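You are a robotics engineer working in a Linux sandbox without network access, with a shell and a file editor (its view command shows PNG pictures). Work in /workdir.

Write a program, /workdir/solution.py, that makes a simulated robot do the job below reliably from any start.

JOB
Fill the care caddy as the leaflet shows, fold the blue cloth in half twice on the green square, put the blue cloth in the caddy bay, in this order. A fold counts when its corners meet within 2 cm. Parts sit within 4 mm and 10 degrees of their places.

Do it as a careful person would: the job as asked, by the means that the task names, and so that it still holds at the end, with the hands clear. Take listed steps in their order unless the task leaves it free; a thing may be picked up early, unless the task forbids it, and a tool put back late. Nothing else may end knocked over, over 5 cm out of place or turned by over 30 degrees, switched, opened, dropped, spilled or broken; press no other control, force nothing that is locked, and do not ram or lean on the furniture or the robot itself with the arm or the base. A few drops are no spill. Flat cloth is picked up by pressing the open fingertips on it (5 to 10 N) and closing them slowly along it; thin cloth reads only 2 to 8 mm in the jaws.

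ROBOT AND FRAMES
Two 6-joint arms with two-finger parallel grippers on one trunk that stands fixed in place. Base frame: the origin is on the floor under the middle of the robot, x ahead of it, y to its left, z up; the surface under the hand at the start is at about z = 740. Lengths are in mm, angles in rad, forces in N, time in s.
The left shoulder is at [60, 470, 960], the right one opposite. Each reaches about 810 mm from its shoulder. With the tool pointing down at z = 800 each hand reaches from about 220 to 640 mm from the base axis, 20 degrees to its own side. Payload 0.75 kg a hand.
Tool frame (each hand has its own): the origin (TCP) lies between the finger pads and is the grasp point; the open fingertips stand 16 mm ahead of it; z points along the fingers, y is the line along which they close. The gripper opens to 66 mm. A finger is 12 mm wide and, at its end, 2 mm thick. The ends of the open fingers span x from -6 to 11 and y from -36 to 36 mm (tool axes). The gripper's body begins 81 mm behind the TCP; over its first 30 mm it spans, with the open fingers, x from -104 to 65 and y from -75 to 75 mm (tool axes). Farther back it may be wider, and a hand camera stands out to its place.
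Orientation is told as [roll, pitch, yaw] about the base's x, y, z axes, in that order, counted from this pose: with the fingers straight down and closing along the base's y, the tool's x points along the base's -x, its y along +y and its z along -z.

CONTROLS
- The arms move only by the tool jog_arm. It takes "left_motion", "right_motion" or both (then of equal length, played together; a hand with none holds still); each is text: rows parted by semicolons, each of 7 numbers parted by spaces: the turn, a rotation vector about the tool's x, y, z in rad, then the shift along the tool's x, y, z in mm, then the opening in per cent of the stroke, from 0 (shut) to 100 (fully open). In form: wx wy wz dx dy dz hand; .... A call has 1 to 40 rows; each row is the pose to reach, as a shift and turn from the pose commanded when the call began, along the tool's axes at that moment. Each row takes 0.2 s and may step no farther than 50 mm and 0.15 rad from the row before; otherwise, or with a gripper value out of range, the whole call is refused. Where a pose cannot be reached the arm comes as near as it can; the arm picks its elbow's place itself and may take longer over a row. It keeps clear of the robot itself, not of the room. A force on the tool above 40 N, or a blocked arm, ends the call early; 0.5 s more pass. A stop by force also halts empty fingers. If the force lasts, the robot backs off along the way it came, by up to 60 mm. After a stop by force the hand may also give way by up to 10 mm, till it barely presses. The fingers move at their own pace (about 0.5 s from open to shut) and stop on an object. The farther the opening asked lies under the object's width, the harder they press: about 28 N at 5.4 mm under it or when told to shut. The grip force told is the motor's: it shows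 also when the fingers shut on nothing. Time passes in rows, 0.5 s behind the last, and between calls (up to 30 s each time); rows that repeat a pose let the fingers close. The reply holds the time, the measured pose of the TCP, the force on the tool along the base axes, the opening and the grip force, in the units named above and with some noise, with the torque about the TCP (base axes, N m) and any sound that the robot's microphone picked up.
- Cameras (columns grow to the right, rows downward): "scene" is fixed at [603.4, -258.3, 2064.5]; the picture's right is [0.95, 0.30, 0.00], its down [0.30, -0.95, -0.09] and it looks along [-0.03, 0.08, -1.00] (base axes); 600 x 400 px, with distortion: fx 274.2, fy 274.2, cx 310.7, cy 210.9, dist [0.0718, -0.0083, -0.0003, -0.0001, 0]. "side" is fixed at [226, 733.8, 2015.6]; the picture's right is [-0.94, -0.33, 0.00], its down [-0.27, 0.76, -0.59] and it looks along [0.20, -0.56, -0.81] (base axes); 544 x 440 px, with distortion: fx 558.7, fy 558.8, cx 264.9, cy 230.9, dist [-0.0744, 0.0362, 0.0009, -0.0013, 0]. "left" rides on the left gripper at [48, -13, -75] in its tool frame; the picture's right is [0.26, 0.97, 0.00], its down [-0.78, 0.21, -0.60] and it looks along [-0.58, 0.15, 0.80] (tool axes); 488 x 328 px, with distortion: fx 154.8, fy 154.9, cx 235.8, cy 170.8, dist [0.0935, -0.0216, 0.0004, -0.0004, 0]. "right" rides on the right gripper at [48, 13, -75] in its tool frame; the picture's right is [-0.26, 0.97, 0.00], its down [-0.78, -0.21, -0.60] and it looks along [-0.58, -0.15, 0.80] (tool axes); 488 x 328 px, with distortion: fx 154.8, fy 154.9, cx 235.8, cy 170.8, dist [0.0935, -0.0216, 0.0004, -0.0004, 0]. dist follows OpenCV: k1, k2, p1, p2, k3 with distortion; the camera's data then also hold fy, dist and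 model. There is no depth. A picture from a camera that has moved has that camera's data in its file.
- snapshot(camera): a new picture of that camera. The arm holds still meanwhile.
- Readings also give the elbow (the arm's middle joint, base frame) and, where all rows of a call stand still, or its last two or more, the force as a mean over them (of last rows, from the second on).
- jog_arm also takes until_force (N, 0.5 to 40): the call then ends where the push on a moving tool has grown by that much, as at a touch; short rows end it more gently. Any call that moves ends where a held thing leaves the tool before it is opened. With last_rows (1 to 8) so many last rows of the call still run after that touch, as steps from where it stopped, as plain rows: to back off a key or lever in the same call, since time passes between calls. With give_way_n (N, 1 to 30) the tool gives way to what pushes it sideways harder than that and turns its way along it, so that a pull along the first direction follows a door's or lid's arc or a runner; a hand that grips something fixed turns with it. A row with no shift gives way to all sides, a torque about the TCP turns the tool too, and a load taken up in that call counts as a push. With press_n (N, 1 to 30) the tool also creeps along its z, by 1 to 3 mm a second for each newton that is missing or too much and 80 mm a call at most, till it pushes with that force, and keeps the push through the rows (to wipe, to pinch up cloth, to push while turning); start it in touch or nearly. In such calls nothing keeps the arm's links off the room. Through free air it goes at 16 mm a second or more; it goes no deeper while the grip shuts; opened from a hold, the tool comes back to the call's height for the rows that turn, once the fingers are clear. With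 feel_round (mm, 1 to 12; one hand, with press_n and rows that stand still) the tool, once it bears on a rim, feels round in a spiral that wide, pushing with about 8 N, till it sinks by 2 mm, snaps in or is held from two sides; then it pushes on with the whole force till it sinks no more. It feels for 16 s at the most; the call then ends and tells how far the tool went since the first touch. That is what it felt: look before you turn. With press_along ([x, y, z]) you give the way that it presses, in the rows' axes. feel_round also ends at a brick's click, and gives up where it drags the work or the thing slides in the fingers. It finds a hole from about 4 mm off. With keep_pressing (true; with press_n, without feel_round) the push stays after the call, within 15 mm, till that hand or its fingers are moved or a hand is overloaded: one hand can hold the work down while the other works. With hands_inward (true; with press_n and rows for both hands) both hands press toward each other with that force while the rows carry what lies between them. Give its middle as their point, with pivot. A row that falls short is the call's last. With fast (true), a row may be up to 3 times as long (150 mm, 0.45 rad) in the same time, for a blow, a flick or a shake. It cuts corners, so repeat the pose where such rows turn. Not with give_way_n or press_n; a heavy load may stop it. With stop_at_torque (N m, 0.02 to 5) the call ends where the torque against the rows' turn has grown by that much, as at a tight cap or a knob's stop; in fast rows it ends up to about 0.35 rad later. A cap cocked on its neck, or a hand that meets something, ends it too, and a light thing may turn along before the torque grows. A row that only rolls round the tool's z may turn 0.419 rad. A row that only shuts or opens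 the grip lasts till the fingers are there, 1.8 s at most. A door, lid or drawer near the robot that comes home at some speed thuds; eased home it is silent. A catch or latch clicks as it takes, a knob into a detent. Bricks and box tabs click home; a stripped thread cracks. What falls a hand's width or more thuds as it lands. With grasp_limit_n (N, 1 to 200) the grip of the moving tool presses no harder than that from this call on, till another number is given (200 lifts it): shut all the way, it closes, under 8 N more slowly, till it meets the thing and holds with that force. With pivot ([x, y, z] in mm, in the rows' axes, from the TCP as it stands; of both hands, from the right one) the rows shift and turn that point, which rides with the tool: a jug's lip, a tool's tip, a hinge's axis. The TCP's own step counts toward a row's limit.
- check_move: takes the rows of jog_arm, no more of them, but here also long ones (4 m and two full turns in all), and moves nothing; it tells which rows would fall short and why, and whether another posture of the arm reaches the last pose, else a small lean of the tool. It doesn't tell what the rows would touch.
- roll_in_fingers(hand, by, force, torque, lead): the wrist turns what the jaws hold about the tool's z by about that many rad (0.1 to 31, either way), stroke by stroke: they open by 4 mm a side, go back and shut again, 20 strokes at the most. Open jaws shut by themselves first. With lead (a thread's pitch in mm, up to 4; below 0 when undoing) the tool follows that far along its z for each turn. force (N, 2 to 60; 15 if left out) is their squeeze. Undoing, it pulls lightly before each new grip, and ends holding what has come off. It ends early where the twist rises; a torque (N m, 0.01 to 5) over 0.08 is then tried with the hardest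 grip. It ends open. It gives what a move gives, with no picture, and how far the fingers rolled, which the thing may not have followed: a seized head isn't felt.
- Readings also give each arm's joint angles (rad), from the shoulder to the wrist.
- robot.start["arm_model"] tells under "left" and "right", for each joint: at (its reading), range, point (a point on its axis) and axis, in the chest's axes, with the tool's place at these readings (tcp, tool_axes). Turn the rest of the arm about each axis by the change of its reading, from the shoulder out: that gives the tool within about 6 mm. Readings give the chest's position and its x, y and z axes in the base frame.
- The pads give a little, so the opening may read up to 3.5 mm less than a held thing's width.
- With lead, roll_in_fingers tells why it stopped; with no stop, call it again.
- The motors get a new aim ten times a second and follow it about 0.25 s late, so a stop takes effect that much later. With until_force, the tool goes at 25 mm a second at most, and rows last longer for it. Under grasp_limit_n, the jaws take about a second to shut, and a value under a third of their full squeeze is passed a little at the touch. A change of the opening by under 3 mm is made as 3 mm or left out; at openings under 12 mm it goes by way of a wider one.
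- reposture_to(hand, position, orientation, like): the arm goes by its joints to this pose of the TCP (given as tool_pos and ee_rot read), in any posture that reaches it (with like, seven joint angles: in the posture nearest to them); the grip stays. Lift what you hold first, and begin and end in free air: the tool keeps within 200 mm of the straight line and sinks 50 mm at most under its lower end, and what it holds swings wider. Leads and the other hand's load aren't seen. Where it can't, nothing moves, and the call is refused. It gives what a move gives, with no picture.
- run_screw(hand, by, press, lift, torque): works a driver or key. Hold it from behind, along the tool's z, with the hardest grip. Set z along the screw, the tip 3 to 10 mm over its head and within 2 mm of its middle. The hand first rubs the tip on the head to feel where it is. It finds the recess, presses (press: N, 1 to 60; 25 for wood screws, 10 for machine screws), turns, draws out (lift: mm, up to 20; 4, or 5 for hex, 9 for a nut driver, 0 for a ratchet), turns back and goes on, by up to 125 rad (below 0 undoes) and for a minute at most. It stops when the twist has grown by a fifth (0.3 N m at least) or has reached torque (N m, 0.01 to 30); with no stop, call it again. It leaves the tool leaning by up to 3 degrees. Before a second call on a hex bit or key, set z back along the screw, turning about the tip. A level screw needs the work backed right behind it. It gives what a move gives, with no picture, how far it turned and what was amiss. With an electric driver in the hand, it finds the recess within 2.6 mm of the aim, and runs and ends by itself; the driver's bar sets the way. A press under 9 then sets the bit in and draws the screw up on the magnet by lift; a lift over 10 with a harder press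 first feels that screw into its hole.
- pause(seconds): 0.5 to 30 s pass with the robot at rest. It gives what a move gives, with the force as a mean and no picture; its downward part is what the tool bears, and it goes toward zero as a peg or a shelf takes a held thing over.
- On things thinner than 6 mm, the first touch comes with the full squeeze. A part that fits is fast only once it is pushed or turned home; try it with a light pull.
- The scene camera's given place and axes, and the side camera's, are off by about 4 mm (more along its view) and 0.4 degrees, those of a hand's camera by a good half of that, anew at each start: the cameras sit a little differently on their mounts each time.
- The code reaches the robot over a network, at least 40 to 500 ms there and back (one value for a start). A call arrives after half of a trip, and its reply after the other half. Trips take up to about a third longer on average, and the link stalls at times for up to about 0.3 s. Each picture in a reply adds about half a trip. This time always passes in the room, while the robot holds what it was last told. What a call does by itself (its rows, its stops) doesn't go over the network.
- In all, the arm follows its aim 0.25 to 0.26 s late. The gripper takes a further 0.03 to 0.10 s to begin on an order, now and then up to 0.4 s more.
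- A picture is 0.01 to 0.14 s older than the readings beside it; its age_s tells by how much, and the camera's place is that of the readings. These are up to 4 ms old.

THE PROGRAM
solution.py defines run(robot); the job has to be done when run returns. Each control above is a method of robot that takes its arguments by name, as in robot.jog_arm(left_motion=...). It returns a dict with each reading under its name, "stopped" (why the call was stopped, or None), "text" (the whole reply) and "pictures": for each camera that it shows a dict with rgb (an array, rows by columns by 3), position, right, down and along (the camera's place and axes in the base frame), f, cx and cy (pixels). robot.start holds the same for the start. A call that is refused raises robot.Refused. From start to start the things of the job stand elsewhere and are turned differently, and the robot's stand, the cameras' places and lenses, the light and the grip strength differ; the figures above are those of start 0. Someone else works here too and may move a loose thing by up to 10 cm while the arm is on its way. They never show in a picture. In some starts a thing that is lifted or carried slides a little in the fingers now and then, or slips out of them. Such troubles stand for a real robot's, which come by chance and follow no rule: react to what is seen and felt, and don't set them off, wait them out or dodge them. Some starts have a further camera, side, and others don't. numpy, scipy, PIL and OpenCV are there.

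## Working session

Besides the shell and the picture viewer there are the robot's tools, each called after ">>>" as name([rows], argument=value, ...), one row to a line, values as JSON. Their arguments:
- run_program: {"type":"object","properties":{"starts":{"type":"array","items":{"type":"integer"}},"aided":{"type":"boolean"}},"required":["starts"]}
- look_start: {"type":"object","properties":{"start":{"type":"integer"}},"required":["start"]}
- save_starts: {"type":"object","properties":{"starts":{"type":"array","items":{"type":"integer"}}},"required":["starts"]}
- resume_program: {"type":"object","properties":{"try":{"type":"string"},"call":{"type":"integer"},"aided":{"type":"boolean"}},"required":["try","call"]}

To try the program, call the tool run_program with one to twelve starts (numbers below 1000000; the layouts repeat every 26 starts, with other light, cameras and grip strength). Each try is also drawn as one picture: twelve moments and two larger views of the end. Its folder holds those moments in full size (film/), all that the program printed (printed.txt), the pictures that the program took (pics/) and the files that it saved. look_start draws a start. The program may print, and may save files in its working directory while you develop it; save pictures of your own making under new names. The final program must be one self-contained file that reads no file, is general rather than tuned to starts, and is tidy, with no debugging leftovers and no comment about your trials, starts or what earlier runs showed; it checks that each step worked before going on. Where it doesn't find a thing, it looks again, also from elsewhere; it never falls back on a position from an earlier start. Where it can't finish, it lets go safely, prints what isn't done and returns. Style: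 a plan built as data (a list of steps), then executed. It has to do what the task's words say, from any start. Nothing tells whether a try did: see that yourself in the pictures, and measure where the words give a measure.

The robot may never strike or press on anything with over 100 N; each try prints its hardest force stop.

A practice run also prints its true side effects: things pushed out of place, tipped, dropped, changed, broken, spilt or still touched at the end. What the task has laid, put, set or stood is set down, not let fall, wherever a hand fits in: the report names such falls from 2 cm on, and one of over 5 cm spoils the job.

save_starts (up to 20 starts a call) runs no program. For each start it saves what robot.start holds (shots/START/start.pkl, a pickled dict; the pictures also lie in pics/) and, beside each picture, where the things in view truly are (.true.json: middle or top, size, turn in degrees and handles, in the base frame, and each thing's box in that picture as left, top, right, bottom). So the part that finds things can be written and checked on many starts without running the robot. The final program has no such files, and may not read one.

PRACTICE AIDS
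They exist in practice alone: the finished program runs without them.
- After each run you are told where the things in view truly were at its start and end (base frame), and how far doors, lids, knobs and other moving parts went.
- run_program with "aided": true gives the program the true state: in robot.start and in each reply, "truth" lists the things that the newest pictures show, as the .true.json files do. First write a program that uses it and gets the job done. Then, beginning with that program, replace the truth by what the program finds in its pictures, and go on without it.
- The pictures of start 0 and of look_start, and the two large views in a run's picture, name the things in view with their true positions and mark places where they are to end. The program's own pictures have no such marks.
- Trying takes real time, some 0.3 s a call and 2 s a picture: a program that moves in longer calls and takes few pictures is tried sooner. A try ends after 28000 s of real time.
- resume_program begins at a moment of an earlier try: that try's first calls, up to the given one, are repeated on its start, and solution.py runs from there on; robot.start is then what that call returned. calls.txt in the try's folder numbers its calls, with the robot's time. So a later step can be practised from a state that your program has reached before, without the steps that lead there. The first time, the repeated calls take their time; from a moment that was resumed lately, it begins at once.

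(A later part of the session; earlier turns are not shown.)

>>> run_program(starts=[53,57,59,60,70,76,79,83,85,86,96,102], aided=true)

```text
start 53: the program ran to its end; ended at 336 s after 144 calls; force stops 0; side effects: none; picture: runs/103_start53/film.png
truly, at the start (base frame, mm): grease tub middle [318.0, 281.0, 764.0], turned 23.0 degrees; oil bottle middle [314.0, 113.0, 785.0], turned -151.0 degrees; red nozzle brush middle [277.0, -146.0, 793.0], turned -61.0 degrees; yellow nozzle brush middle [325.0, -76.0, 793.0], turned -124.0 degrees; purple nozzle brush middle [327.0, 33.0, 793.0], turned -76.0 degrees; grease tub lid middle [275.0, 195.0, 746.0], turned 81.0 degrees; oil bottle cap middle [294.0, -17.0, 749.0], turned 88.0 degrees; blue cloth middle [452.0, -188.0, 741.0], its own corners [[265.0, -106.0, 741.0], [363.0, -365.0, 741.0], [630.0, -271.0, 741.0], [529.0, -8.0, 743.0]], 100% lying open; green square top [527.0, -515.0, 740.0], turned 90.0 degrees; caddy bay top [462.0, 100.0, 744.0], turned 90.0 degrees; care caddy middle [462.0, 155.0, 750.0], turned -90.0 degrees
truly, at the end (base frame, mm): grease tub middle [318.0, 281.0, 764.0], turned 23.0 degrees; oil bottle middle [314.0, 113.0, 785.0], turned -151.0 degrees; red nozzle brush middle [277.0, -146.0, 793.0], turned -61.0 degrees; yellow nozzle brush middle [325.0, -76.0, 793.0], turned -124.0 degrees; purple nozzle brush middle [327.0, 33.0, 793.0], turned -76.0 degrees; grease tub lid middle [275.0, 195.0, 746.0], turned 81.0 degrees; oil bottle cap middle [294.0, -17.0, 749.0], turned 88.0 degrees; blue cloth middle [360.0, -422.0, 743.0], its own corners [[248.0, -314.0, 741.0], [333.0, -567.0, 741.0], [331.0, -564.0, 743.0], [306.0, -326.0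, 742.0]], 53% lying open; green square top [527.0, -515.0, 740.0], turned 90.0 degrees; caddy bay top [462.0, 100.0, 744.0], turned 90.0 degrees; fuse carton middle [512.0, 713.0, 750.0], turned -96.0 degrees; care caddy middle [462.0, 155.0, 750.0], turned -90.0 degrees; filter cartridge middle [602.0, 718.0, 750.0], turned -90.0 degrees
truly, parts that move: white spares box right front ear turns from 90 (shut) to 0 (open) degrees: -0 at the start, -0 to -0 on the way, -0 at the end
Traceback (most recent call last):
  File "/workdir/dev/wrap.py", line 35, in g
  File "/workdir/dev/full.py", line 44, in run
  File "solution.py", line 19, in main
  File "/workdir/lib.py", line 1987, in fold_once
  File "/workdir/lib.py", line 1951, in even_up
  File "/workdir/lib.py", line 1919, in see_strip
  File "/workdir/lib.py", line 1850, in peek
  File "/workdir/lib.py", line 1729, in hover
  File "/workdir/lib.py", line 1330, in travel
lib.Trouble: the right arm was stopped: out of reach

start 57: the program ran to its end; ended at 350 s after 145 calls; force stops 0; side effects: none; picture: runs/103_start57/film.png
truly, at the start (base frame, mm): grease tub middle [309.0, 216.0, 764.0], turned 100.0 degrees; oil bottle middle [394.0, -87.0, 785.0], turned 147.0 degrees; red nozzle brush middle [308.0, -86.0, 793.0], turned -75.0 degrees; yellow nozzle brush middle [391.0, -194.0, 793.0], turned -64.0 degrees; purple nozzle brush middle [361.0, 33.0, 793.0], turned -57.0 degrees; grease tub lid middle [294.0, 75.0, 746.0], turned 90.0 degrees; oil bottle cap middle [338.0, -228.0, 749.0], turned 133.0 degrees; blue cloth middle [576.0, -181.0, 741.0], its own corners [[425.0, -46.0, 751.0], [438.0, -324.0, 741.0], [721.0, -313.0, 741.0], [704.0, -33.0, 743.0]],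 100% lying open; green square top [577.0, -565.0, 740.0], turned 90.0 degrees; caddy bay top [512.0, 50.0, 744.0], turned 90.0 degrees; care caddy middle [512.0, 105.0, 750.0], turned -90.0 degrees
truly, at the end (base frame, mm): grease tub middle [309.0, 216.0, 764.0], turned 100.0 degrees; oil bottle middle [394.0, -87.0, 785.0], turned 147.0 degrees; red nozzle brush middle [308.0, -86.0, 793.0], turned -75.0 degrees; yellow nozzle brush middle [391.0, -194.0, 793.0], turned -64.0 degrees; purple nozzle brush middle [361.0, 33.0, 793.0], turned -57.0 degrees; grease tub lid middle [294.0, 75.0, 746.0], turned 90.0 degrees; oil bottle cap middle [338.0, -228.0, 749.0], turned 133.0 degrees; blue cloth middle [388.0, -526.0, 748.0], its own corners [[320.0, -579.0, 756.0], [337.0, -577.0, 741.0], [319.0, -574.0, 741.0], [323.0, -575.0, 762.0]], 30% lying open; green square top [577.0, -565.0, 740.0], turned 90.0 degrees; caddy bay top [512.0, 50.0, 744.0], turned 90.0 degrees; seal tin middle [472.0, 668.0, 750.0], turned -78.0 degrees; fuse carton middle [562.0, 663.0, 750.0], turned -96.0 degrees; care caddy middle [512.0, 105.0, 750.0], turned -90.0 degrees; filter cartridge middle [652.0, 668.0, 750.0], turned -90.0 degrees
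truly, parts that move: white spares box right front ear turns from 90 (shut) to 0 (open) degrees: -0 at the start, -0 to -0 on the way, -0 at the end

start 59: the program ran to its end; ended at 577 s after 286 calls; force stops 0; side effects: none; picture: runs/103_start59/film.png
truly, at the start (base frame, mm): grease tub middle [356.0, 228.0, 764.0], turned 39.0 degrees; oil bottle middle [407.0, 60.0, 785.0], turned 23.0 degrees; red nozzle brush middle [392.0, -102.0, 793.0], turned -92.0 degrees; yellow nozzle brush middle [427.0, -226.0, 793.0], turned -94.0 degrees; purple nozzle brush middle [388.0, -36.0, 793.0], turned -79.0 degrees; grease tub lid middle [385.0, 130.0, 746.0], turned -162.0 degrees; oil bottle cap middle [409.0, -152.0, 749.0], turned 113.0 degrees; blue cloth middle [618.0, -195.0, 741.0], its own corners [[468.0, -53.0, 741.0], [476.0, -334.0, 741.0], [759.0, -332.0, 741.0], [752.0, -51.0, 743.0]], 100% lying open; green square top [627.0, -565.0, 740.0], turned 90.0 degrees; caddy bay top [562.0, 50.0, 744.0], turned 90.0 degrees; care caddy middle [562.0, 105.0, 750.0], turned -90.0 degrees
truly, at the end (base frame, mm): grease tub middle [356.0, 228.0, 764.0], turned 39.0 degrees; oil bottle middle [407.0, 60.0, 785.0], turned 23.0 degrees; red nozzle brush middle [392.0, -102.0, 793.0], turned -92.0 degrees; yellow nozzle brush middle [427.0, -226.0, 793.0], turned -94.0 degrees; purple nozzle brush middle [388.0, -36.0, 793.0], turned -79.0 degrees; grease tub lid middle [385.0, 130.0, 746.0], turned -162.0 degrees; oil bottle cap middle [409.0, -152.0, 749.0], turned 113.0 degrees; blue cloth middle [420.0, -505.0, 749.0], its own corners [[354.0, -503.0, 755.0], [330.0, -503.0, 741.0], [337.0, -511.0, 756.0], [344.0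, -470.0, 757.0]], 29% lying open; green square top [627.0, -565.0, 740.0], turned 90.0 degrees; caddy bay top [562.0, 50.0, 744.0], turned 90.0 degrees
truly, parts that move: white spares box right front ear turns from 90 (shut) to 0 (open) degrees: -0 at the start, -0 to -0 on the way, -0 at the end

start 60: the program ran to its end; ended at 254 s after 99 calls; force stops 0; side effects: none; picture: runs/103_start60/film.png
truly, at the start (base frame, mm): grease tub middle [379.0, 282.0, 764.0], turned 115.0 degrees; oil bottle middle [372.0, -158.0, 785.0], turned 141.0 degrees; red nozzle brush middle [346.0, 0.0, 793.0], turned -84.0 degrees; yellow nozzle brush middle [412.0, -78.0, 793.0], turned -108.0 degrees; purple nozzle brush middle [459.0, -55.0, 793.0], turned -61.0 degrees; grease tub lid middle [375.0, 120.0, 746.0], turned 73.0 degrees; oil bottle cap middle [383.0, 200.0, 749.0], turned 123.0 degrees; blue cloth middle [621.0, -150.0, 741.0], its own corners [[481.0, 1.0, 741.0], [470.0, -280.0, 741.0], [753.0, -296.0, 741.0], [764.0, -15.0, 743.0]], 100% lying open; green square top [627.0, -515.0, 740.0], turned 90.0 degrees; caddy bay top [562.0, 100.0, 744.0], turned 90.0 degrees; care caddy middle [562.0, 155.0, 750.0], turned -90.0 degrees
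truly, at the end (base frame, mm): grease tub middle [379.0, 282.0, 764.0], turned 115.0 degrees; oil bottle middle [372.0, -158.0, 785.0], turned 141.0 degrees; red nozzle brush middle [346.0, 0.0, 793.0], turned -84.0 degrees; yellow nozzle brush middle [412.0, -78.0, 793.0], turned -108.0 degrees; purple nozzle brush middle [459.0, -55.0, 793.0], turned -61.0 degrees; grease tub lid middle [375.0, 120.0, 746.0], turned 73.0 degrees; oil bottle cap middle [383.0, 200.0, 749.0], turned 123.0 degrees; blue cloth middle [415.0, -537.0, 749.0], its own corners [[349.0, -589.0, 746.0], [348.0, -586.0, 741.0], [347.0, -588.0, 743.0], [347.0, -591.0, 755.0]], 27% lying open; green square top [627.0, -515.0, 740.0], turned 90.0 degrees; caddy bay top [562.0, 100.0, 744.0], turned 90.0 degrees; seal tin middle [522.0, 717.0, 750.0], turned -78.0 degrees; folded orange t-shirt middle [548.0, -979.0, 749.0], turned -91.0 degrees; folded orange t-shirt middle [531.0, -984.0, 769.0], turned -89.0 degrees; care caddy middle [562.0, 155.0, 750.0], turned -90.0 degrees; fuse carton middle [612.0, 713.0, 750.0], turned -96.0 degrees

start 70: the program ran to its end; ended at 336 s after 128 calls; force stops 0; side effects: none; picture: runs/103_start70/film.png
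truly, at the start (base frame, mm): grease tub middle [316.0, 223.0, 764.0], turned -99.0 degrees; oil bottle middle [379.0, -41.0, 785.0], turned 152.0 degrees; red nozzle brush middle [287.0, -123.0, 793.0], turned -121.0 degrees; yellow nozzle brush middle [343.0, -230.0, 793.0], turned -63.0 degrees; purple nozzle brush middle [282.0, -62.0, 793.0], turned -103.0 degrees; grease tub lid middle [363.0, 37.0, 746.0], turned 99.0 degrees; oil bottle cap middle [374.0, 186.0, 749.0], turned 131.0 degrees; blue cloth middle [495.0, -223.0, 741.0], its own corners [[364.0, -63.0, 741.0], [336.0, -343.0, 741.0], [618.0, -376.0, 741.0], [645.0, -96.0, 743.0]], 100% lying open; green square top [577.0, -565.0, 740.0], turned 90.0 degrees; caddy bay top [512.0, 50.0, 744.0], turned 90.0 degrees; care caddy middle [512.0, 105.0, 750.0], turned -90.0 degrees
truly, at the end (base frame, mm): grease tub middle [316.0, 223.0, 764.0], turned -99.0 degrees; oil bottle middle [379.0, -41.0, 785.0], turned 152.0 degrees; red nozzle brush middle [287.0, -123.0, 793.0], turned -121.0 degrees; yellow nozzle brush middle [343.0, -230.0, 793.0], turned -63.0 degrees; purple nozzle brush middle [282.0, -62.0, 793.0], turned -103.0 degrees; grease tub lid middle [363.0, 37.0, 746.0], turned 99.0 degrees; oil bottle cap middle [374.0, 186.0, 749.0], turned 131.0 degrees; blue cloth middle [346.0, -462.0, 749.0], its own corners [[359.0, -303.0, 741.0], [261.0, -525.0, 741.0], [250.0, -529.0, 761.0], [353.0, -331.0, 743.0]], 45% lying open; green square top [577.0, -565.0, 740.0], turned 90.0 degrees; caddy bay top [512.0, 50.0, 744.0], turned 90.0 degrees; seal tin middle [472.0, 668.0, 750.0], turned -78.0 degrees; fuse carton middle [562.0, 663.0, 750.0], turned -96.0 degrees; white spares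 box right front ear middle [479.0, 771.0, 741.0], turned to -0.0 degrees (shut 90.0, open 0.0); filter cartridge middle [652.0, 668.0, 750.0], turned -90.0 degrees; care caddy middle [512.0, 105.0, 750.0], turned -90.0 degrees
truly, parts that move: white spares box right front ear turns from 90 (shut) to 0 (open) degrees: -0 at the start, -0 to -0 on the way, -0 at the end
Traceback (most recent call last):
  File "/workdir/dev/wrap.py", line 35, in g
  File "/workdir/dev/full.py", line 44, in run
  File "solution.py", line 19, in main
  File "/workdir/lib.py", line 1987, in fold_once
  File "/workdir/lib.py", line 1951, in even_up
  File "/workdir/lib.py", line 1919, in see_strip
  File "/workdir/lib.py", line 1850, in peek
  File "/workdir/lib.py", line 1729, in hover
  File "/workdir/lib.py", line 1330, in travel
lib.Trouble: the right arm was stopped: out of reach

start 76: the program ran to its end; ended at 256 s after 97 calls; force stops 0; side effects: none; picture: runs/103_start76/film.png
truly, at the start (base frame, mm): grease tub middle [373.0, 199.0, 764.0], turned 75.0 degrees; oil bottle middle [365.0, 24.0, 785.0], turned -178.0 degrees; red nozzle brush middle [331.0, -69.0, 793.0], turned -57.0 degrees; yellow nozzle brush middle [345.0, -159.0, 793.0], turned -97.0 degrees; purple nozzle brush middle [284.0, -88.0, 793.0], turned -58.0 degrees; grease tub lid middle [318.0, 100.0, 746.0], turned 104.0 degrees; oil bottle cap middle [329.0, -208.0, 749.0], turned 140.0 degrees; blue cloth middle [506.0, -219.0, 741.0], its own corners [[357.0, -76.0, 741.0], [363.0, -357.0, 741.0], [646.0, -356.0, 741.0], [641.0, -76.0, 743.0]], 100% lying open; green square top [577.0, -565.0, 740.0], turned 90.0 degrees; caddy bay top [512.0, 50.0, 744.0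], turned 90.0 degrees; care caddy middle [512.0, 105.0, 750.0], turned -90.0 degrees; caddy leaflet middle [747.0, 32.0, 873.0], turned -91.0 degrees
truly, at the end (base frame, mm): grease tub middle [373.0, 199.0, 764.0], turned 75.0 degrees; oil bottle middle [365.0, 24.0, 785.0], turned -178.0 degrees; red nozzle brush middle [331.0, -69.0, 793.0], turned -57.0 degrees; yellow nozzle brush middle [345.0, -159.0, 793.0], turned -97.0 degrees; purple nozzle brush middle [284.0, -88.0, 793.0], turned -58.0 degrees; grease tub lid middle [318.0, 100.0, 746.0], turned 104.0 degrees; oil bottle cap middle [329.0, -208.0, 749.0], turned 104.0 degrees; blue cloth middle [400.0, -535.0, 746.0], its own corners [[332.0, -588.0, 757.0], [333.0, -590.0, 741.0], [339.0, -596.0, 743.0], [333.0, -587.0, 755.0]], 29% lying open; green square top [577.0, -565.0, 740.0], turned 90.0 degrees; caddy bay top [512.0, 50.0, 744.0], turned 90.0 degrees; seal tin middle [472.0, 667.0, 750.0], turned -78.0 degrees; fuse carton middle [562.0, 663.0, 750.0], turned -96.0 degrees; folded orange t-shirt middle [498.0, -1029.0, 749.0], turned -91.0 degrees; filter cartridge middle [652.0, 668.0, 750.0], turned -90.0 degrees; folded orange t-shirt middle [481.0, -1034.0, 769.0], turned -89.0 degrees; care caddy middle [512.0, 105.0, 750.0], turned -90.0 degrees
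truly, parts that move: white spares box right front ear turns from 90 (shut) to 0 (open) degrees: -0 at the start, -0 to -0 on the way, -0 at the end

start 79: the program ran to its end; ended at 228 s after 99 calls; force stops 0; side effects: none; picture: runs/103_start79/film.png
truly, at the start (base frame, mm): grease tub middle [318.0, 281.0, 764.0], turned 23.0 degrees; oil bottle middle [314.0, 113.0, 785.0], turned -151.0 degrees; red nozzle brush middle [277.0, -146.0, 793.0], turned -61.0 degrees; yellow nozzle brush middle [325.0, -76.0, 793.0], turned -124.0 degrees; purple nozzle brush middle [327.0, 33.0, 793.0], turned -76.0 degrees; grease tub lid middle [275.0, 195.0, 746.0], turned 81.0 degrees; oil bottle cap middle [294.0, -17.0, 749.0], turned 88.0 degrees; blue cloth middle [452.0, -188.0, 741.0], its own corners [[265.0, -106.0, 741.0], [363.0, -365.0, 741.0], [630.0, -271.0, 741.0], [529.0, -8.0, 743.0]], 100% lying open; green square top [527.0, -515.0, 740.0], turned 90.0 degrees; caddy bay top [462.0, 100.0, 744.0], turned 90.0 degrees; care caddy middle [462.0, 155.0, 750.0], turned -90.0 degrees
truly, at the end (base frame, mm): grease tub middle [318.0, 281.0, 764.0], turned 23.0 degrees; oil bottle middle [314.0, 113.0, 785.0], turned -151.0 degrees; red nozzle brush middle [277.0, -146.0, 793.0], turned -61.0 degrees; yellow nozzle brush middle [325.0, -76.0, 793.0], turned -124.0 degrees; purple nozzle brush middle [327.0, 33.0, 793.0], turned -76.0 degrees; grease tub lid middle [275.0, 195.0, 746.0], turned 81.0 degrees; oil bottle cap middle [294.0, -17.0, 749.0], turned 88.0 degrees; blue cloth middle [385.0, -539.0, 745.0], its own corners [[325.0, -601.0, 747.0], [337.0, -620.0, 741.0], [337.0, -615.0, 743.0], [342.0,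 -606.0, 755.0]], 29% lying open; green square top [527.0, -515.0, 740.0], turned 90.0 degrees; caddy bay top [462.0, 100.0, 744.0], turned 90.0 degrees; folded orange t-shirt middle [448.0, -979.0, 749.0], turned -91.0 degrees; folded orange t-shirt middle [431.0, -984.0, 769.0], turned -89.0 degrees; seal tin middle [422.0, 718.0, 750.0], turned -78.0 degrees; fuse carton middle [512.0, 713.0, 750.0], turned -96.0 degrees; care caddy middle [462.0, 155.0, 750.0], turned -90.0 degrees; filter cartridge middle [602.0, 718.0, 750.0], turned -90.0 degrees
truly, parts that move: white spares box right front ear turns from 90 (shut) to 0 (open) degrees: -0 at the start, -0 to -0 on the way, -0 at the end

start 83: the program ran to its end; ended at 245 s after 102 calls; force stops 0; side effects: none; picture: runs/103_start83/film.png
truly, at the start (base frame, mm): grease tub middle [310.0, 216.0, 764.0], turned 100.0 degrees; oil bottle middle [394.0, -87.0, 785.0], turned 147.0 degrees; red nozzle brush middle [308.0, -87.0, 793.0], turned -75.0 degrees; yellow nozzle brush middle [391.0, -194.0, 793.0], turned -64.0 degrees; purple nozzle brush middle [361.0, 33.0, 793.0], turned -57.0 degrees; grease tub lid middle [294.0, 75.0, 746.0], turned 90.0 degrees; oil bottle cap middle [338.0, -228.0, 749.0], turned 133.0 degrees; blue cloth middle [576.0, -182.0, 741.0], its own corners [[425.0, -46.0, 751.0], [438.0, -324.0, 741.0], [720.0, -314.0, 741.0], [704.0, -33.0, 743.0]], 100% lying open; green square top [577.0, -565.0, 740.0], turned 90.0 degrees; caddy bay top [512.0, 50.0, 744.0], turned 90.0 degrees; care caddy middle [512.0, 105.0, 750.0], turned -90.0 degrees
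truly, at the end (base frame, mm): grease tub middle [310.0, 216.0, 764.0], turned 100.0 degrees; oil bottle middle [394.0, -87.0, 785.0], turned 147.0 degrees; red nozzle brush middle [308.0, -87.0, 793.0], turned -75.0 degrees; yellow nozzle brush middle [391.0, -194.0, 793.0], turned -64.0 degrees; purple nozzle brush middle [361.0, 33.0, 793.0], turned -57.0 degrees; grease tub lid middle [294.0, 75.0, 746.0], turned 90.0 degrees; oil bottle cap middle [338.0, -228.0, 749.0], turned 133.0 degrees; blue cloth middle [409.0, -532.0, 746.0], its own corners [[336.0, -580.0, 748.0], [346.0, -581.0, 741.0], [335.0, -579.0, 742.0], [336.0, -582.0, 757.0]], 29% lying open; green square top [577.0, -565.0, 740.0], turned 90.0 degrees; caddy bay top [512.0, 50.0, 744.0], turned 90.0 degrees; seal tin middle [472.0, 667.0, 750.0], turned -78.0 degrees; fuse carton middle [562.0, 663.0, 750.0], turned -96.0 degrees; filter cartridge middle [652.0, 668.0, 750.0], turned -90.0 degrees; care caddy middle [512.0, 105.0, 750.0], turned -90.0 degrees; folded orange t-shirt middle [498.0, -1029.0, 749.0], turned -91.0 degrees; folded orange t-shirt middle [481.0, -1034.0, 769.0], turned -89.0 degrees
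truly, parts that move: white spares box right front ear turns from 90 (shut) to 0 (open) degrees: -0 at the start, -0 to -0 on the way, -0 at the end

start 85: the program ran to its end; ended at 271 s after 111 calls; force stops 0; side effects: none; picture: runs/103_start85/film.png
truly, at the start (base frame, mm): grease tub middle [356.0, 228.0, 764.0], turned 39.0 degrees; oil bottle middle [407.0, 60.0, 785.0], turned 23.0 degrees; red nozzle brush middle [392.0, -102.0, 793.0], turned -92.0 degrees; yellow nozzle brush middle [427.0, -226.0, 793.0], turned -94.0 degrees; purple nozzle brush middle [388.0, -36.0, 793.0], turned -79.0 degrees; grease tub lid middle [385.0, 130.0, 746.0], turned -162.0 degrees; oil bottle cap middle [409.0, -152.0, 749.0], turned 113.0 degrees; blue cloth middle [618.0, -195.0, 741.0], its own corners [[468.0, -53.0, 741.0], [476.0, -334.0, 741.0], [759.0, -332.0, 741.0], [752.0, -51.0, 743.0]], 100% lying open; green square top [627.0, -565.0, 740.0], turned 90.0 degrees; caddy bay top [562.0, 50.0, 744.0], turned 90.0 degrees; care caddy middle [562.0, 105.0, 750.0], turned -90.0 degrees
truly, at the end (base frame, mm): grease tub middle [356.0, 228.0, 764.0], turned 39.0 degrees; oil bottle middle [407.0, 60.0, 785.0], turned 23.0 degrees; red nozzle brush middle [392.0, -102.0, 793.0], turned -92.0 degrees; yellow nozzle brush middle [427.0, -226.0, 793.0], turned -94.0 degrees; purple nozzle brush middle [388.0, -36.0, 793.0], turned -79.0 degrees; grease tub lid middle [385.0, 130.0, 746.0], turned -162.0 degrees; oil bottle cap middle [409.0, -152.0, 749.0], turned 113.0 degrees; blue cloth middle [420.0, -541.0, 746.0], its own corners [[350.0, -600.0, 748.0], [349.0, -594.0, 741.0], [357.0, -600.0, 742.0], [349.0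, -606.0, 744.0]], 26% lying open; green square top [627.0, -565.0, 740.0], turned 90.0 degrees; caddy bay top [562.0, 50.0, 744.0], turned 90.0 degrees; seal tin middle [522.0, 667.0, 750.0], turned -78.0 degrees; fuse carton middle [612.0, 663.0, 750.0], turned -96.0 degrees; white spares box right front ear middle [530.0, 770.0, 741.0], turned to -0.0 degrees (shut 90.0, open 0.0); folded orange t-shirt middle [548.0, -1029.0, 749.0], turned -91.0 degrees
truly, parts that move: white spares box right front ear turns from 90 (shut) to 0 (open) degrees: -0 at the start, -0 to -0 on the way, -0 at the end

start 86: the program ran to its end; ended at 389 s after 171 calls; force stops 0; side effects: none; picture: runs/103_start86/film.png
truly, at the start (base frame, mm): grease tub middle [379.0, 282.0, 764.0], turned 115.0 degrees; oil bottle middle [372.0, -158.0, 785.0], turned 141.0 degrees; red nozzle brush middle [346.0, 0.0, 793.0], turned -84.0 degrees; yellow nozzle brush middle [412.0, -78.0, 793.0], turned -108.0 degrees; purple nozzle brush middle [459.0, -55.0, 793.0], turned -61.0 degrees; grease tub lid middle [375.0, 120.0, 746.0], turned 73.0 degrees; oil bottle cap middle [383.0, 200.0, 749.0], turned 123.0 degrees; blue cloth middle [621.0, -150.0, 741.0], its own corners [[481.0, 1.0, 741.0], [470.0, -280.0, 741.0], [753.0, -296.0, 741.0], [764.0, -15.0, 743.0]], 100% lying open; green square top [627.0, -515.0, 740.0], turned 90.0 degrees; caddy bay top [562.0, 100.0, 744.0], turned 90.0 degrees; care caddy middle [562.0, 155.0, 750.0], turned -90.0 degrees
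truly, at the end (base frame, mm): grease tub middle [379.0, 282.0, 764.0], turned 115.0 degrees; oil bottle middle [372.0, -158.0, 785.0], turned 141.0 degrees; red nozzle brush middle [346.0, 0.0, 793.0], turned -84.0 degrees; yellow nozzle brush middle [412.0, -78.0, 793.0], turned -108.0 degrees; purple nozzle brush middle [459.0, -55.0, 793.0], turned -61.0 degrees; grease tub lid middle [375.0, 120.0, 746.0], turned 73.0 degrees; oil bottle cap middle [383.0, 200.0, 749.0], turned 123.0 degrees; blue cloth middle [433.0, -503.0, 745.0], its own corners [[343.0, -560.0, 757.0], [377.0, -531.0, 741.0], [381.0, -530.0, 743.0], [353.0, -557.0, 755.0]], 34% lying open; green square top [627.0, -515.0, 740.0], turned 90.0 degrees; caddy bay top [562.0, 100.0, 744.0], turned 90.0 degrees; folded orange t-shirt middle [548.0, -979.0, 749.0], turned -91.0 degrees; folded orange t-shirt middle [531.0, -984.0, 769.0], turned -89.0 degrees; care caddy middle [562.0, 155.0, 750.0], turned -90.0 degrees

start 96: the program ran to its end; ended at 267 s after 99 calls; force stops 0; side effects: none; picture: runs/103_start96/film.png
truly, at the start (base frame, mm): grease tub middle [316.0, 222.0, 764.0], turned -99.0 degrees; oil bottle middle [379.0, -41.0, 785.0], turned 152.0 degrees; red nozzle brush middle [286.0, -123.0, 793.0], turned -121.0 degrees; yellow nozzle brush middle [343.0, -230.0, 793.0], turned -63.0 degrees; purple nozzle brush middle [282.0, -62.0, 793.0], turned -103.0 degrees; grease tub lid middle [363.0, 36.0, 746.0], turned 99.0 degrees; oil bottle cap middle [374.0, 186.0, 749.0], turned 131.0 degrees; blue cloth middle [495.0, -223.0, 741.0], its own corners [[364.0, -64.0, 741.0], [336.0, -344.0, 741.0], [618.0, -376.0, 741.0], [645.0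, -97.0, 743.0]], 100% lying open; green square top [577.0, -565.0, 740.0], turned 90.0 degrees; caddy bay top [512.0, 50.0, 744.0], turned 90.0 degrees; care caddy middle [512.0, 105.0, 750.0], turned -90.0 degrees
truly, at the end (base frame, mm): grease tub middle [316.0, 222.0, 764.0], turned -99.0 degrees; oil bottle middle [379.0, -41.0, 785.0], turned 152.0 degrees; red nozzle brush middle [286.0, -123.0, 793.0], turned -121.0 degrees; yellow nozzle brush middle [343.0, -230.0, 793.0], turned -63.0 degrees; purple nozzle brush middle [282.0, -62.0, 793.0], turned -103.0 degrees; grease tub lid middle [363.0, 36.0, 746.0], turned 99.0 degrees; oil bottle cap middle [374.0, 186.0, 749.0], turned 131.0 degrees; blue cloth middle [400.0, -541.0, 746.0], its own corners [[331.0, -601.0, 761.0], [335.0, -597.0, 741.0], [337.0, -600.0, 742.0], [337.0, -597.0, 755.0]], 28% lying open; green square top [577.0, -565.0, 740.0], turned 90.0 degrees; caddy bay top [512.0, 50.0, 744.0], turned 90.0 degrees; seal tin middle [472.0, 667.0, 750.0], turned -78.0 degrees; fuse carton middle [562.0, 663.0, 750.0], turned -96.0 degrees; white spares box right front ear middle [480.0, 770.0, 741.0], turned to -0.0 degrees (shut 90.0, open 0.0); folded orange t-shirt middle [498.0, -1029.0, 749.0], turned -91.0 degrees; folded orange t-shirt middle [481.0, -1034.0, 769.0], turned -89.0 degrees; filter cartridge middle [652.0, 668.0, 750.0], turned -90.0 degrees
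truly, parts that move: white spares box right front ear turns from 90 (shut) to 0 (open) degrees: -0 at the start, -0 to -0 on the way, -0 at the end

start 102: the program ran to its end; ended at 353 s after 145 calls; force stops 0; side effects: none; picture: runs/103_start102/film.png
truly, at the start (base frame, mm): grease tub middle [373.0, 199.0, 764.0], turned 75.0 degrees; oil bottle middle [365.0, 24.0, 785.0], turned -178.0 degrees; red nozzle brush middle [331.0, -69.0, 793.0], turned -57.0 degrees; yellow nozzle brush middle [345.0, -159.0, 793.0], turned -97.0 degrees; purple nozzle brush middle [284.0, -88.0, 793.0], turned -58.0 degrees; grease tub lid middle [318.0, 100.0, 746.0], turned 104.0 degrees; oil bottle cap middle [329.0, -208.0, 749.0], turned 140.0 degrees; blue cloth middle [506.0, -219.0, 741.0], its own corners [[357.0, -76.0, 741.0], [363.0, -357.0, 741.0], [646.0, -356.0, 741.0], [641.0, -76.0, 743.0]], 100% lying open; green square top [577.0, -565.0, 740.0], turned 90.0 degrees; caddy bay top [512.0, 50.0, 744.0], turned 90.0 degrees; care caddy middle [512.0, 105.0, 750.0], turned -90.0 degrees
truly, at the end (base frame, mm): grease tub middle [373.0, 199.0, 764.0], turned 75.0 degrees; oil bottle middle [365.0, 24.0, 785.0], turned -178.0 degrees; red nozzle brush middle [331.0, -69.0, 793.0], turned -57.0 degrees; yellow nozzle brush middle [345.0, -159.0, 793.0], turned -97.0 degrees; purple nozzle brush middle [284.0, -88.0, 793.0], turned -58.0 degrees; grease tub lid middle [318.0, 100.0, 746.0], turned 104.0 degrees; oil bottle cap middle [329.0, -205.0, 749.0], turned 98.0 degrees; blue cloth middle [393.0, -510.0, 749.0], its own corners [[347.0, -572.0, 753.0], [331.0, -568.0, 741.0], [339.0, -578.0, 741.0], [340.0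, -568.0, 762.0]], 28% lying open; green square top [577.0, -565.0, 740.0], turned 90.0 degrees; caddy bay top [512.0, 50.0, 744.0], turned 90.0 degrees; seal tin middle [472.0, 667.0, 750.0], turned -78.0 degrees; fuse carton middle [562.0, 663.0, 750.0], turned -96.0 degrees; white spares box right front ear middle [480.0, 770.0, 741.0], turned to -0.0 degrees (shut 90.0, open 0.0); filter cartridge middle [652.0, 668.0, 750.0], turned -90.0 degrees; folded orange t-shirt middle [498.0, -1029.0, 749.0], turned -91.0 degrees; care caddy middle [512.0, 105.0, 750.0], turned -90.0 degrees
truly, parts that move: white spares box right front ear turns from 90 (shut) to 0 (open) degrees: -0 at the start, -0 to -0 on the way, -0 at the end
```

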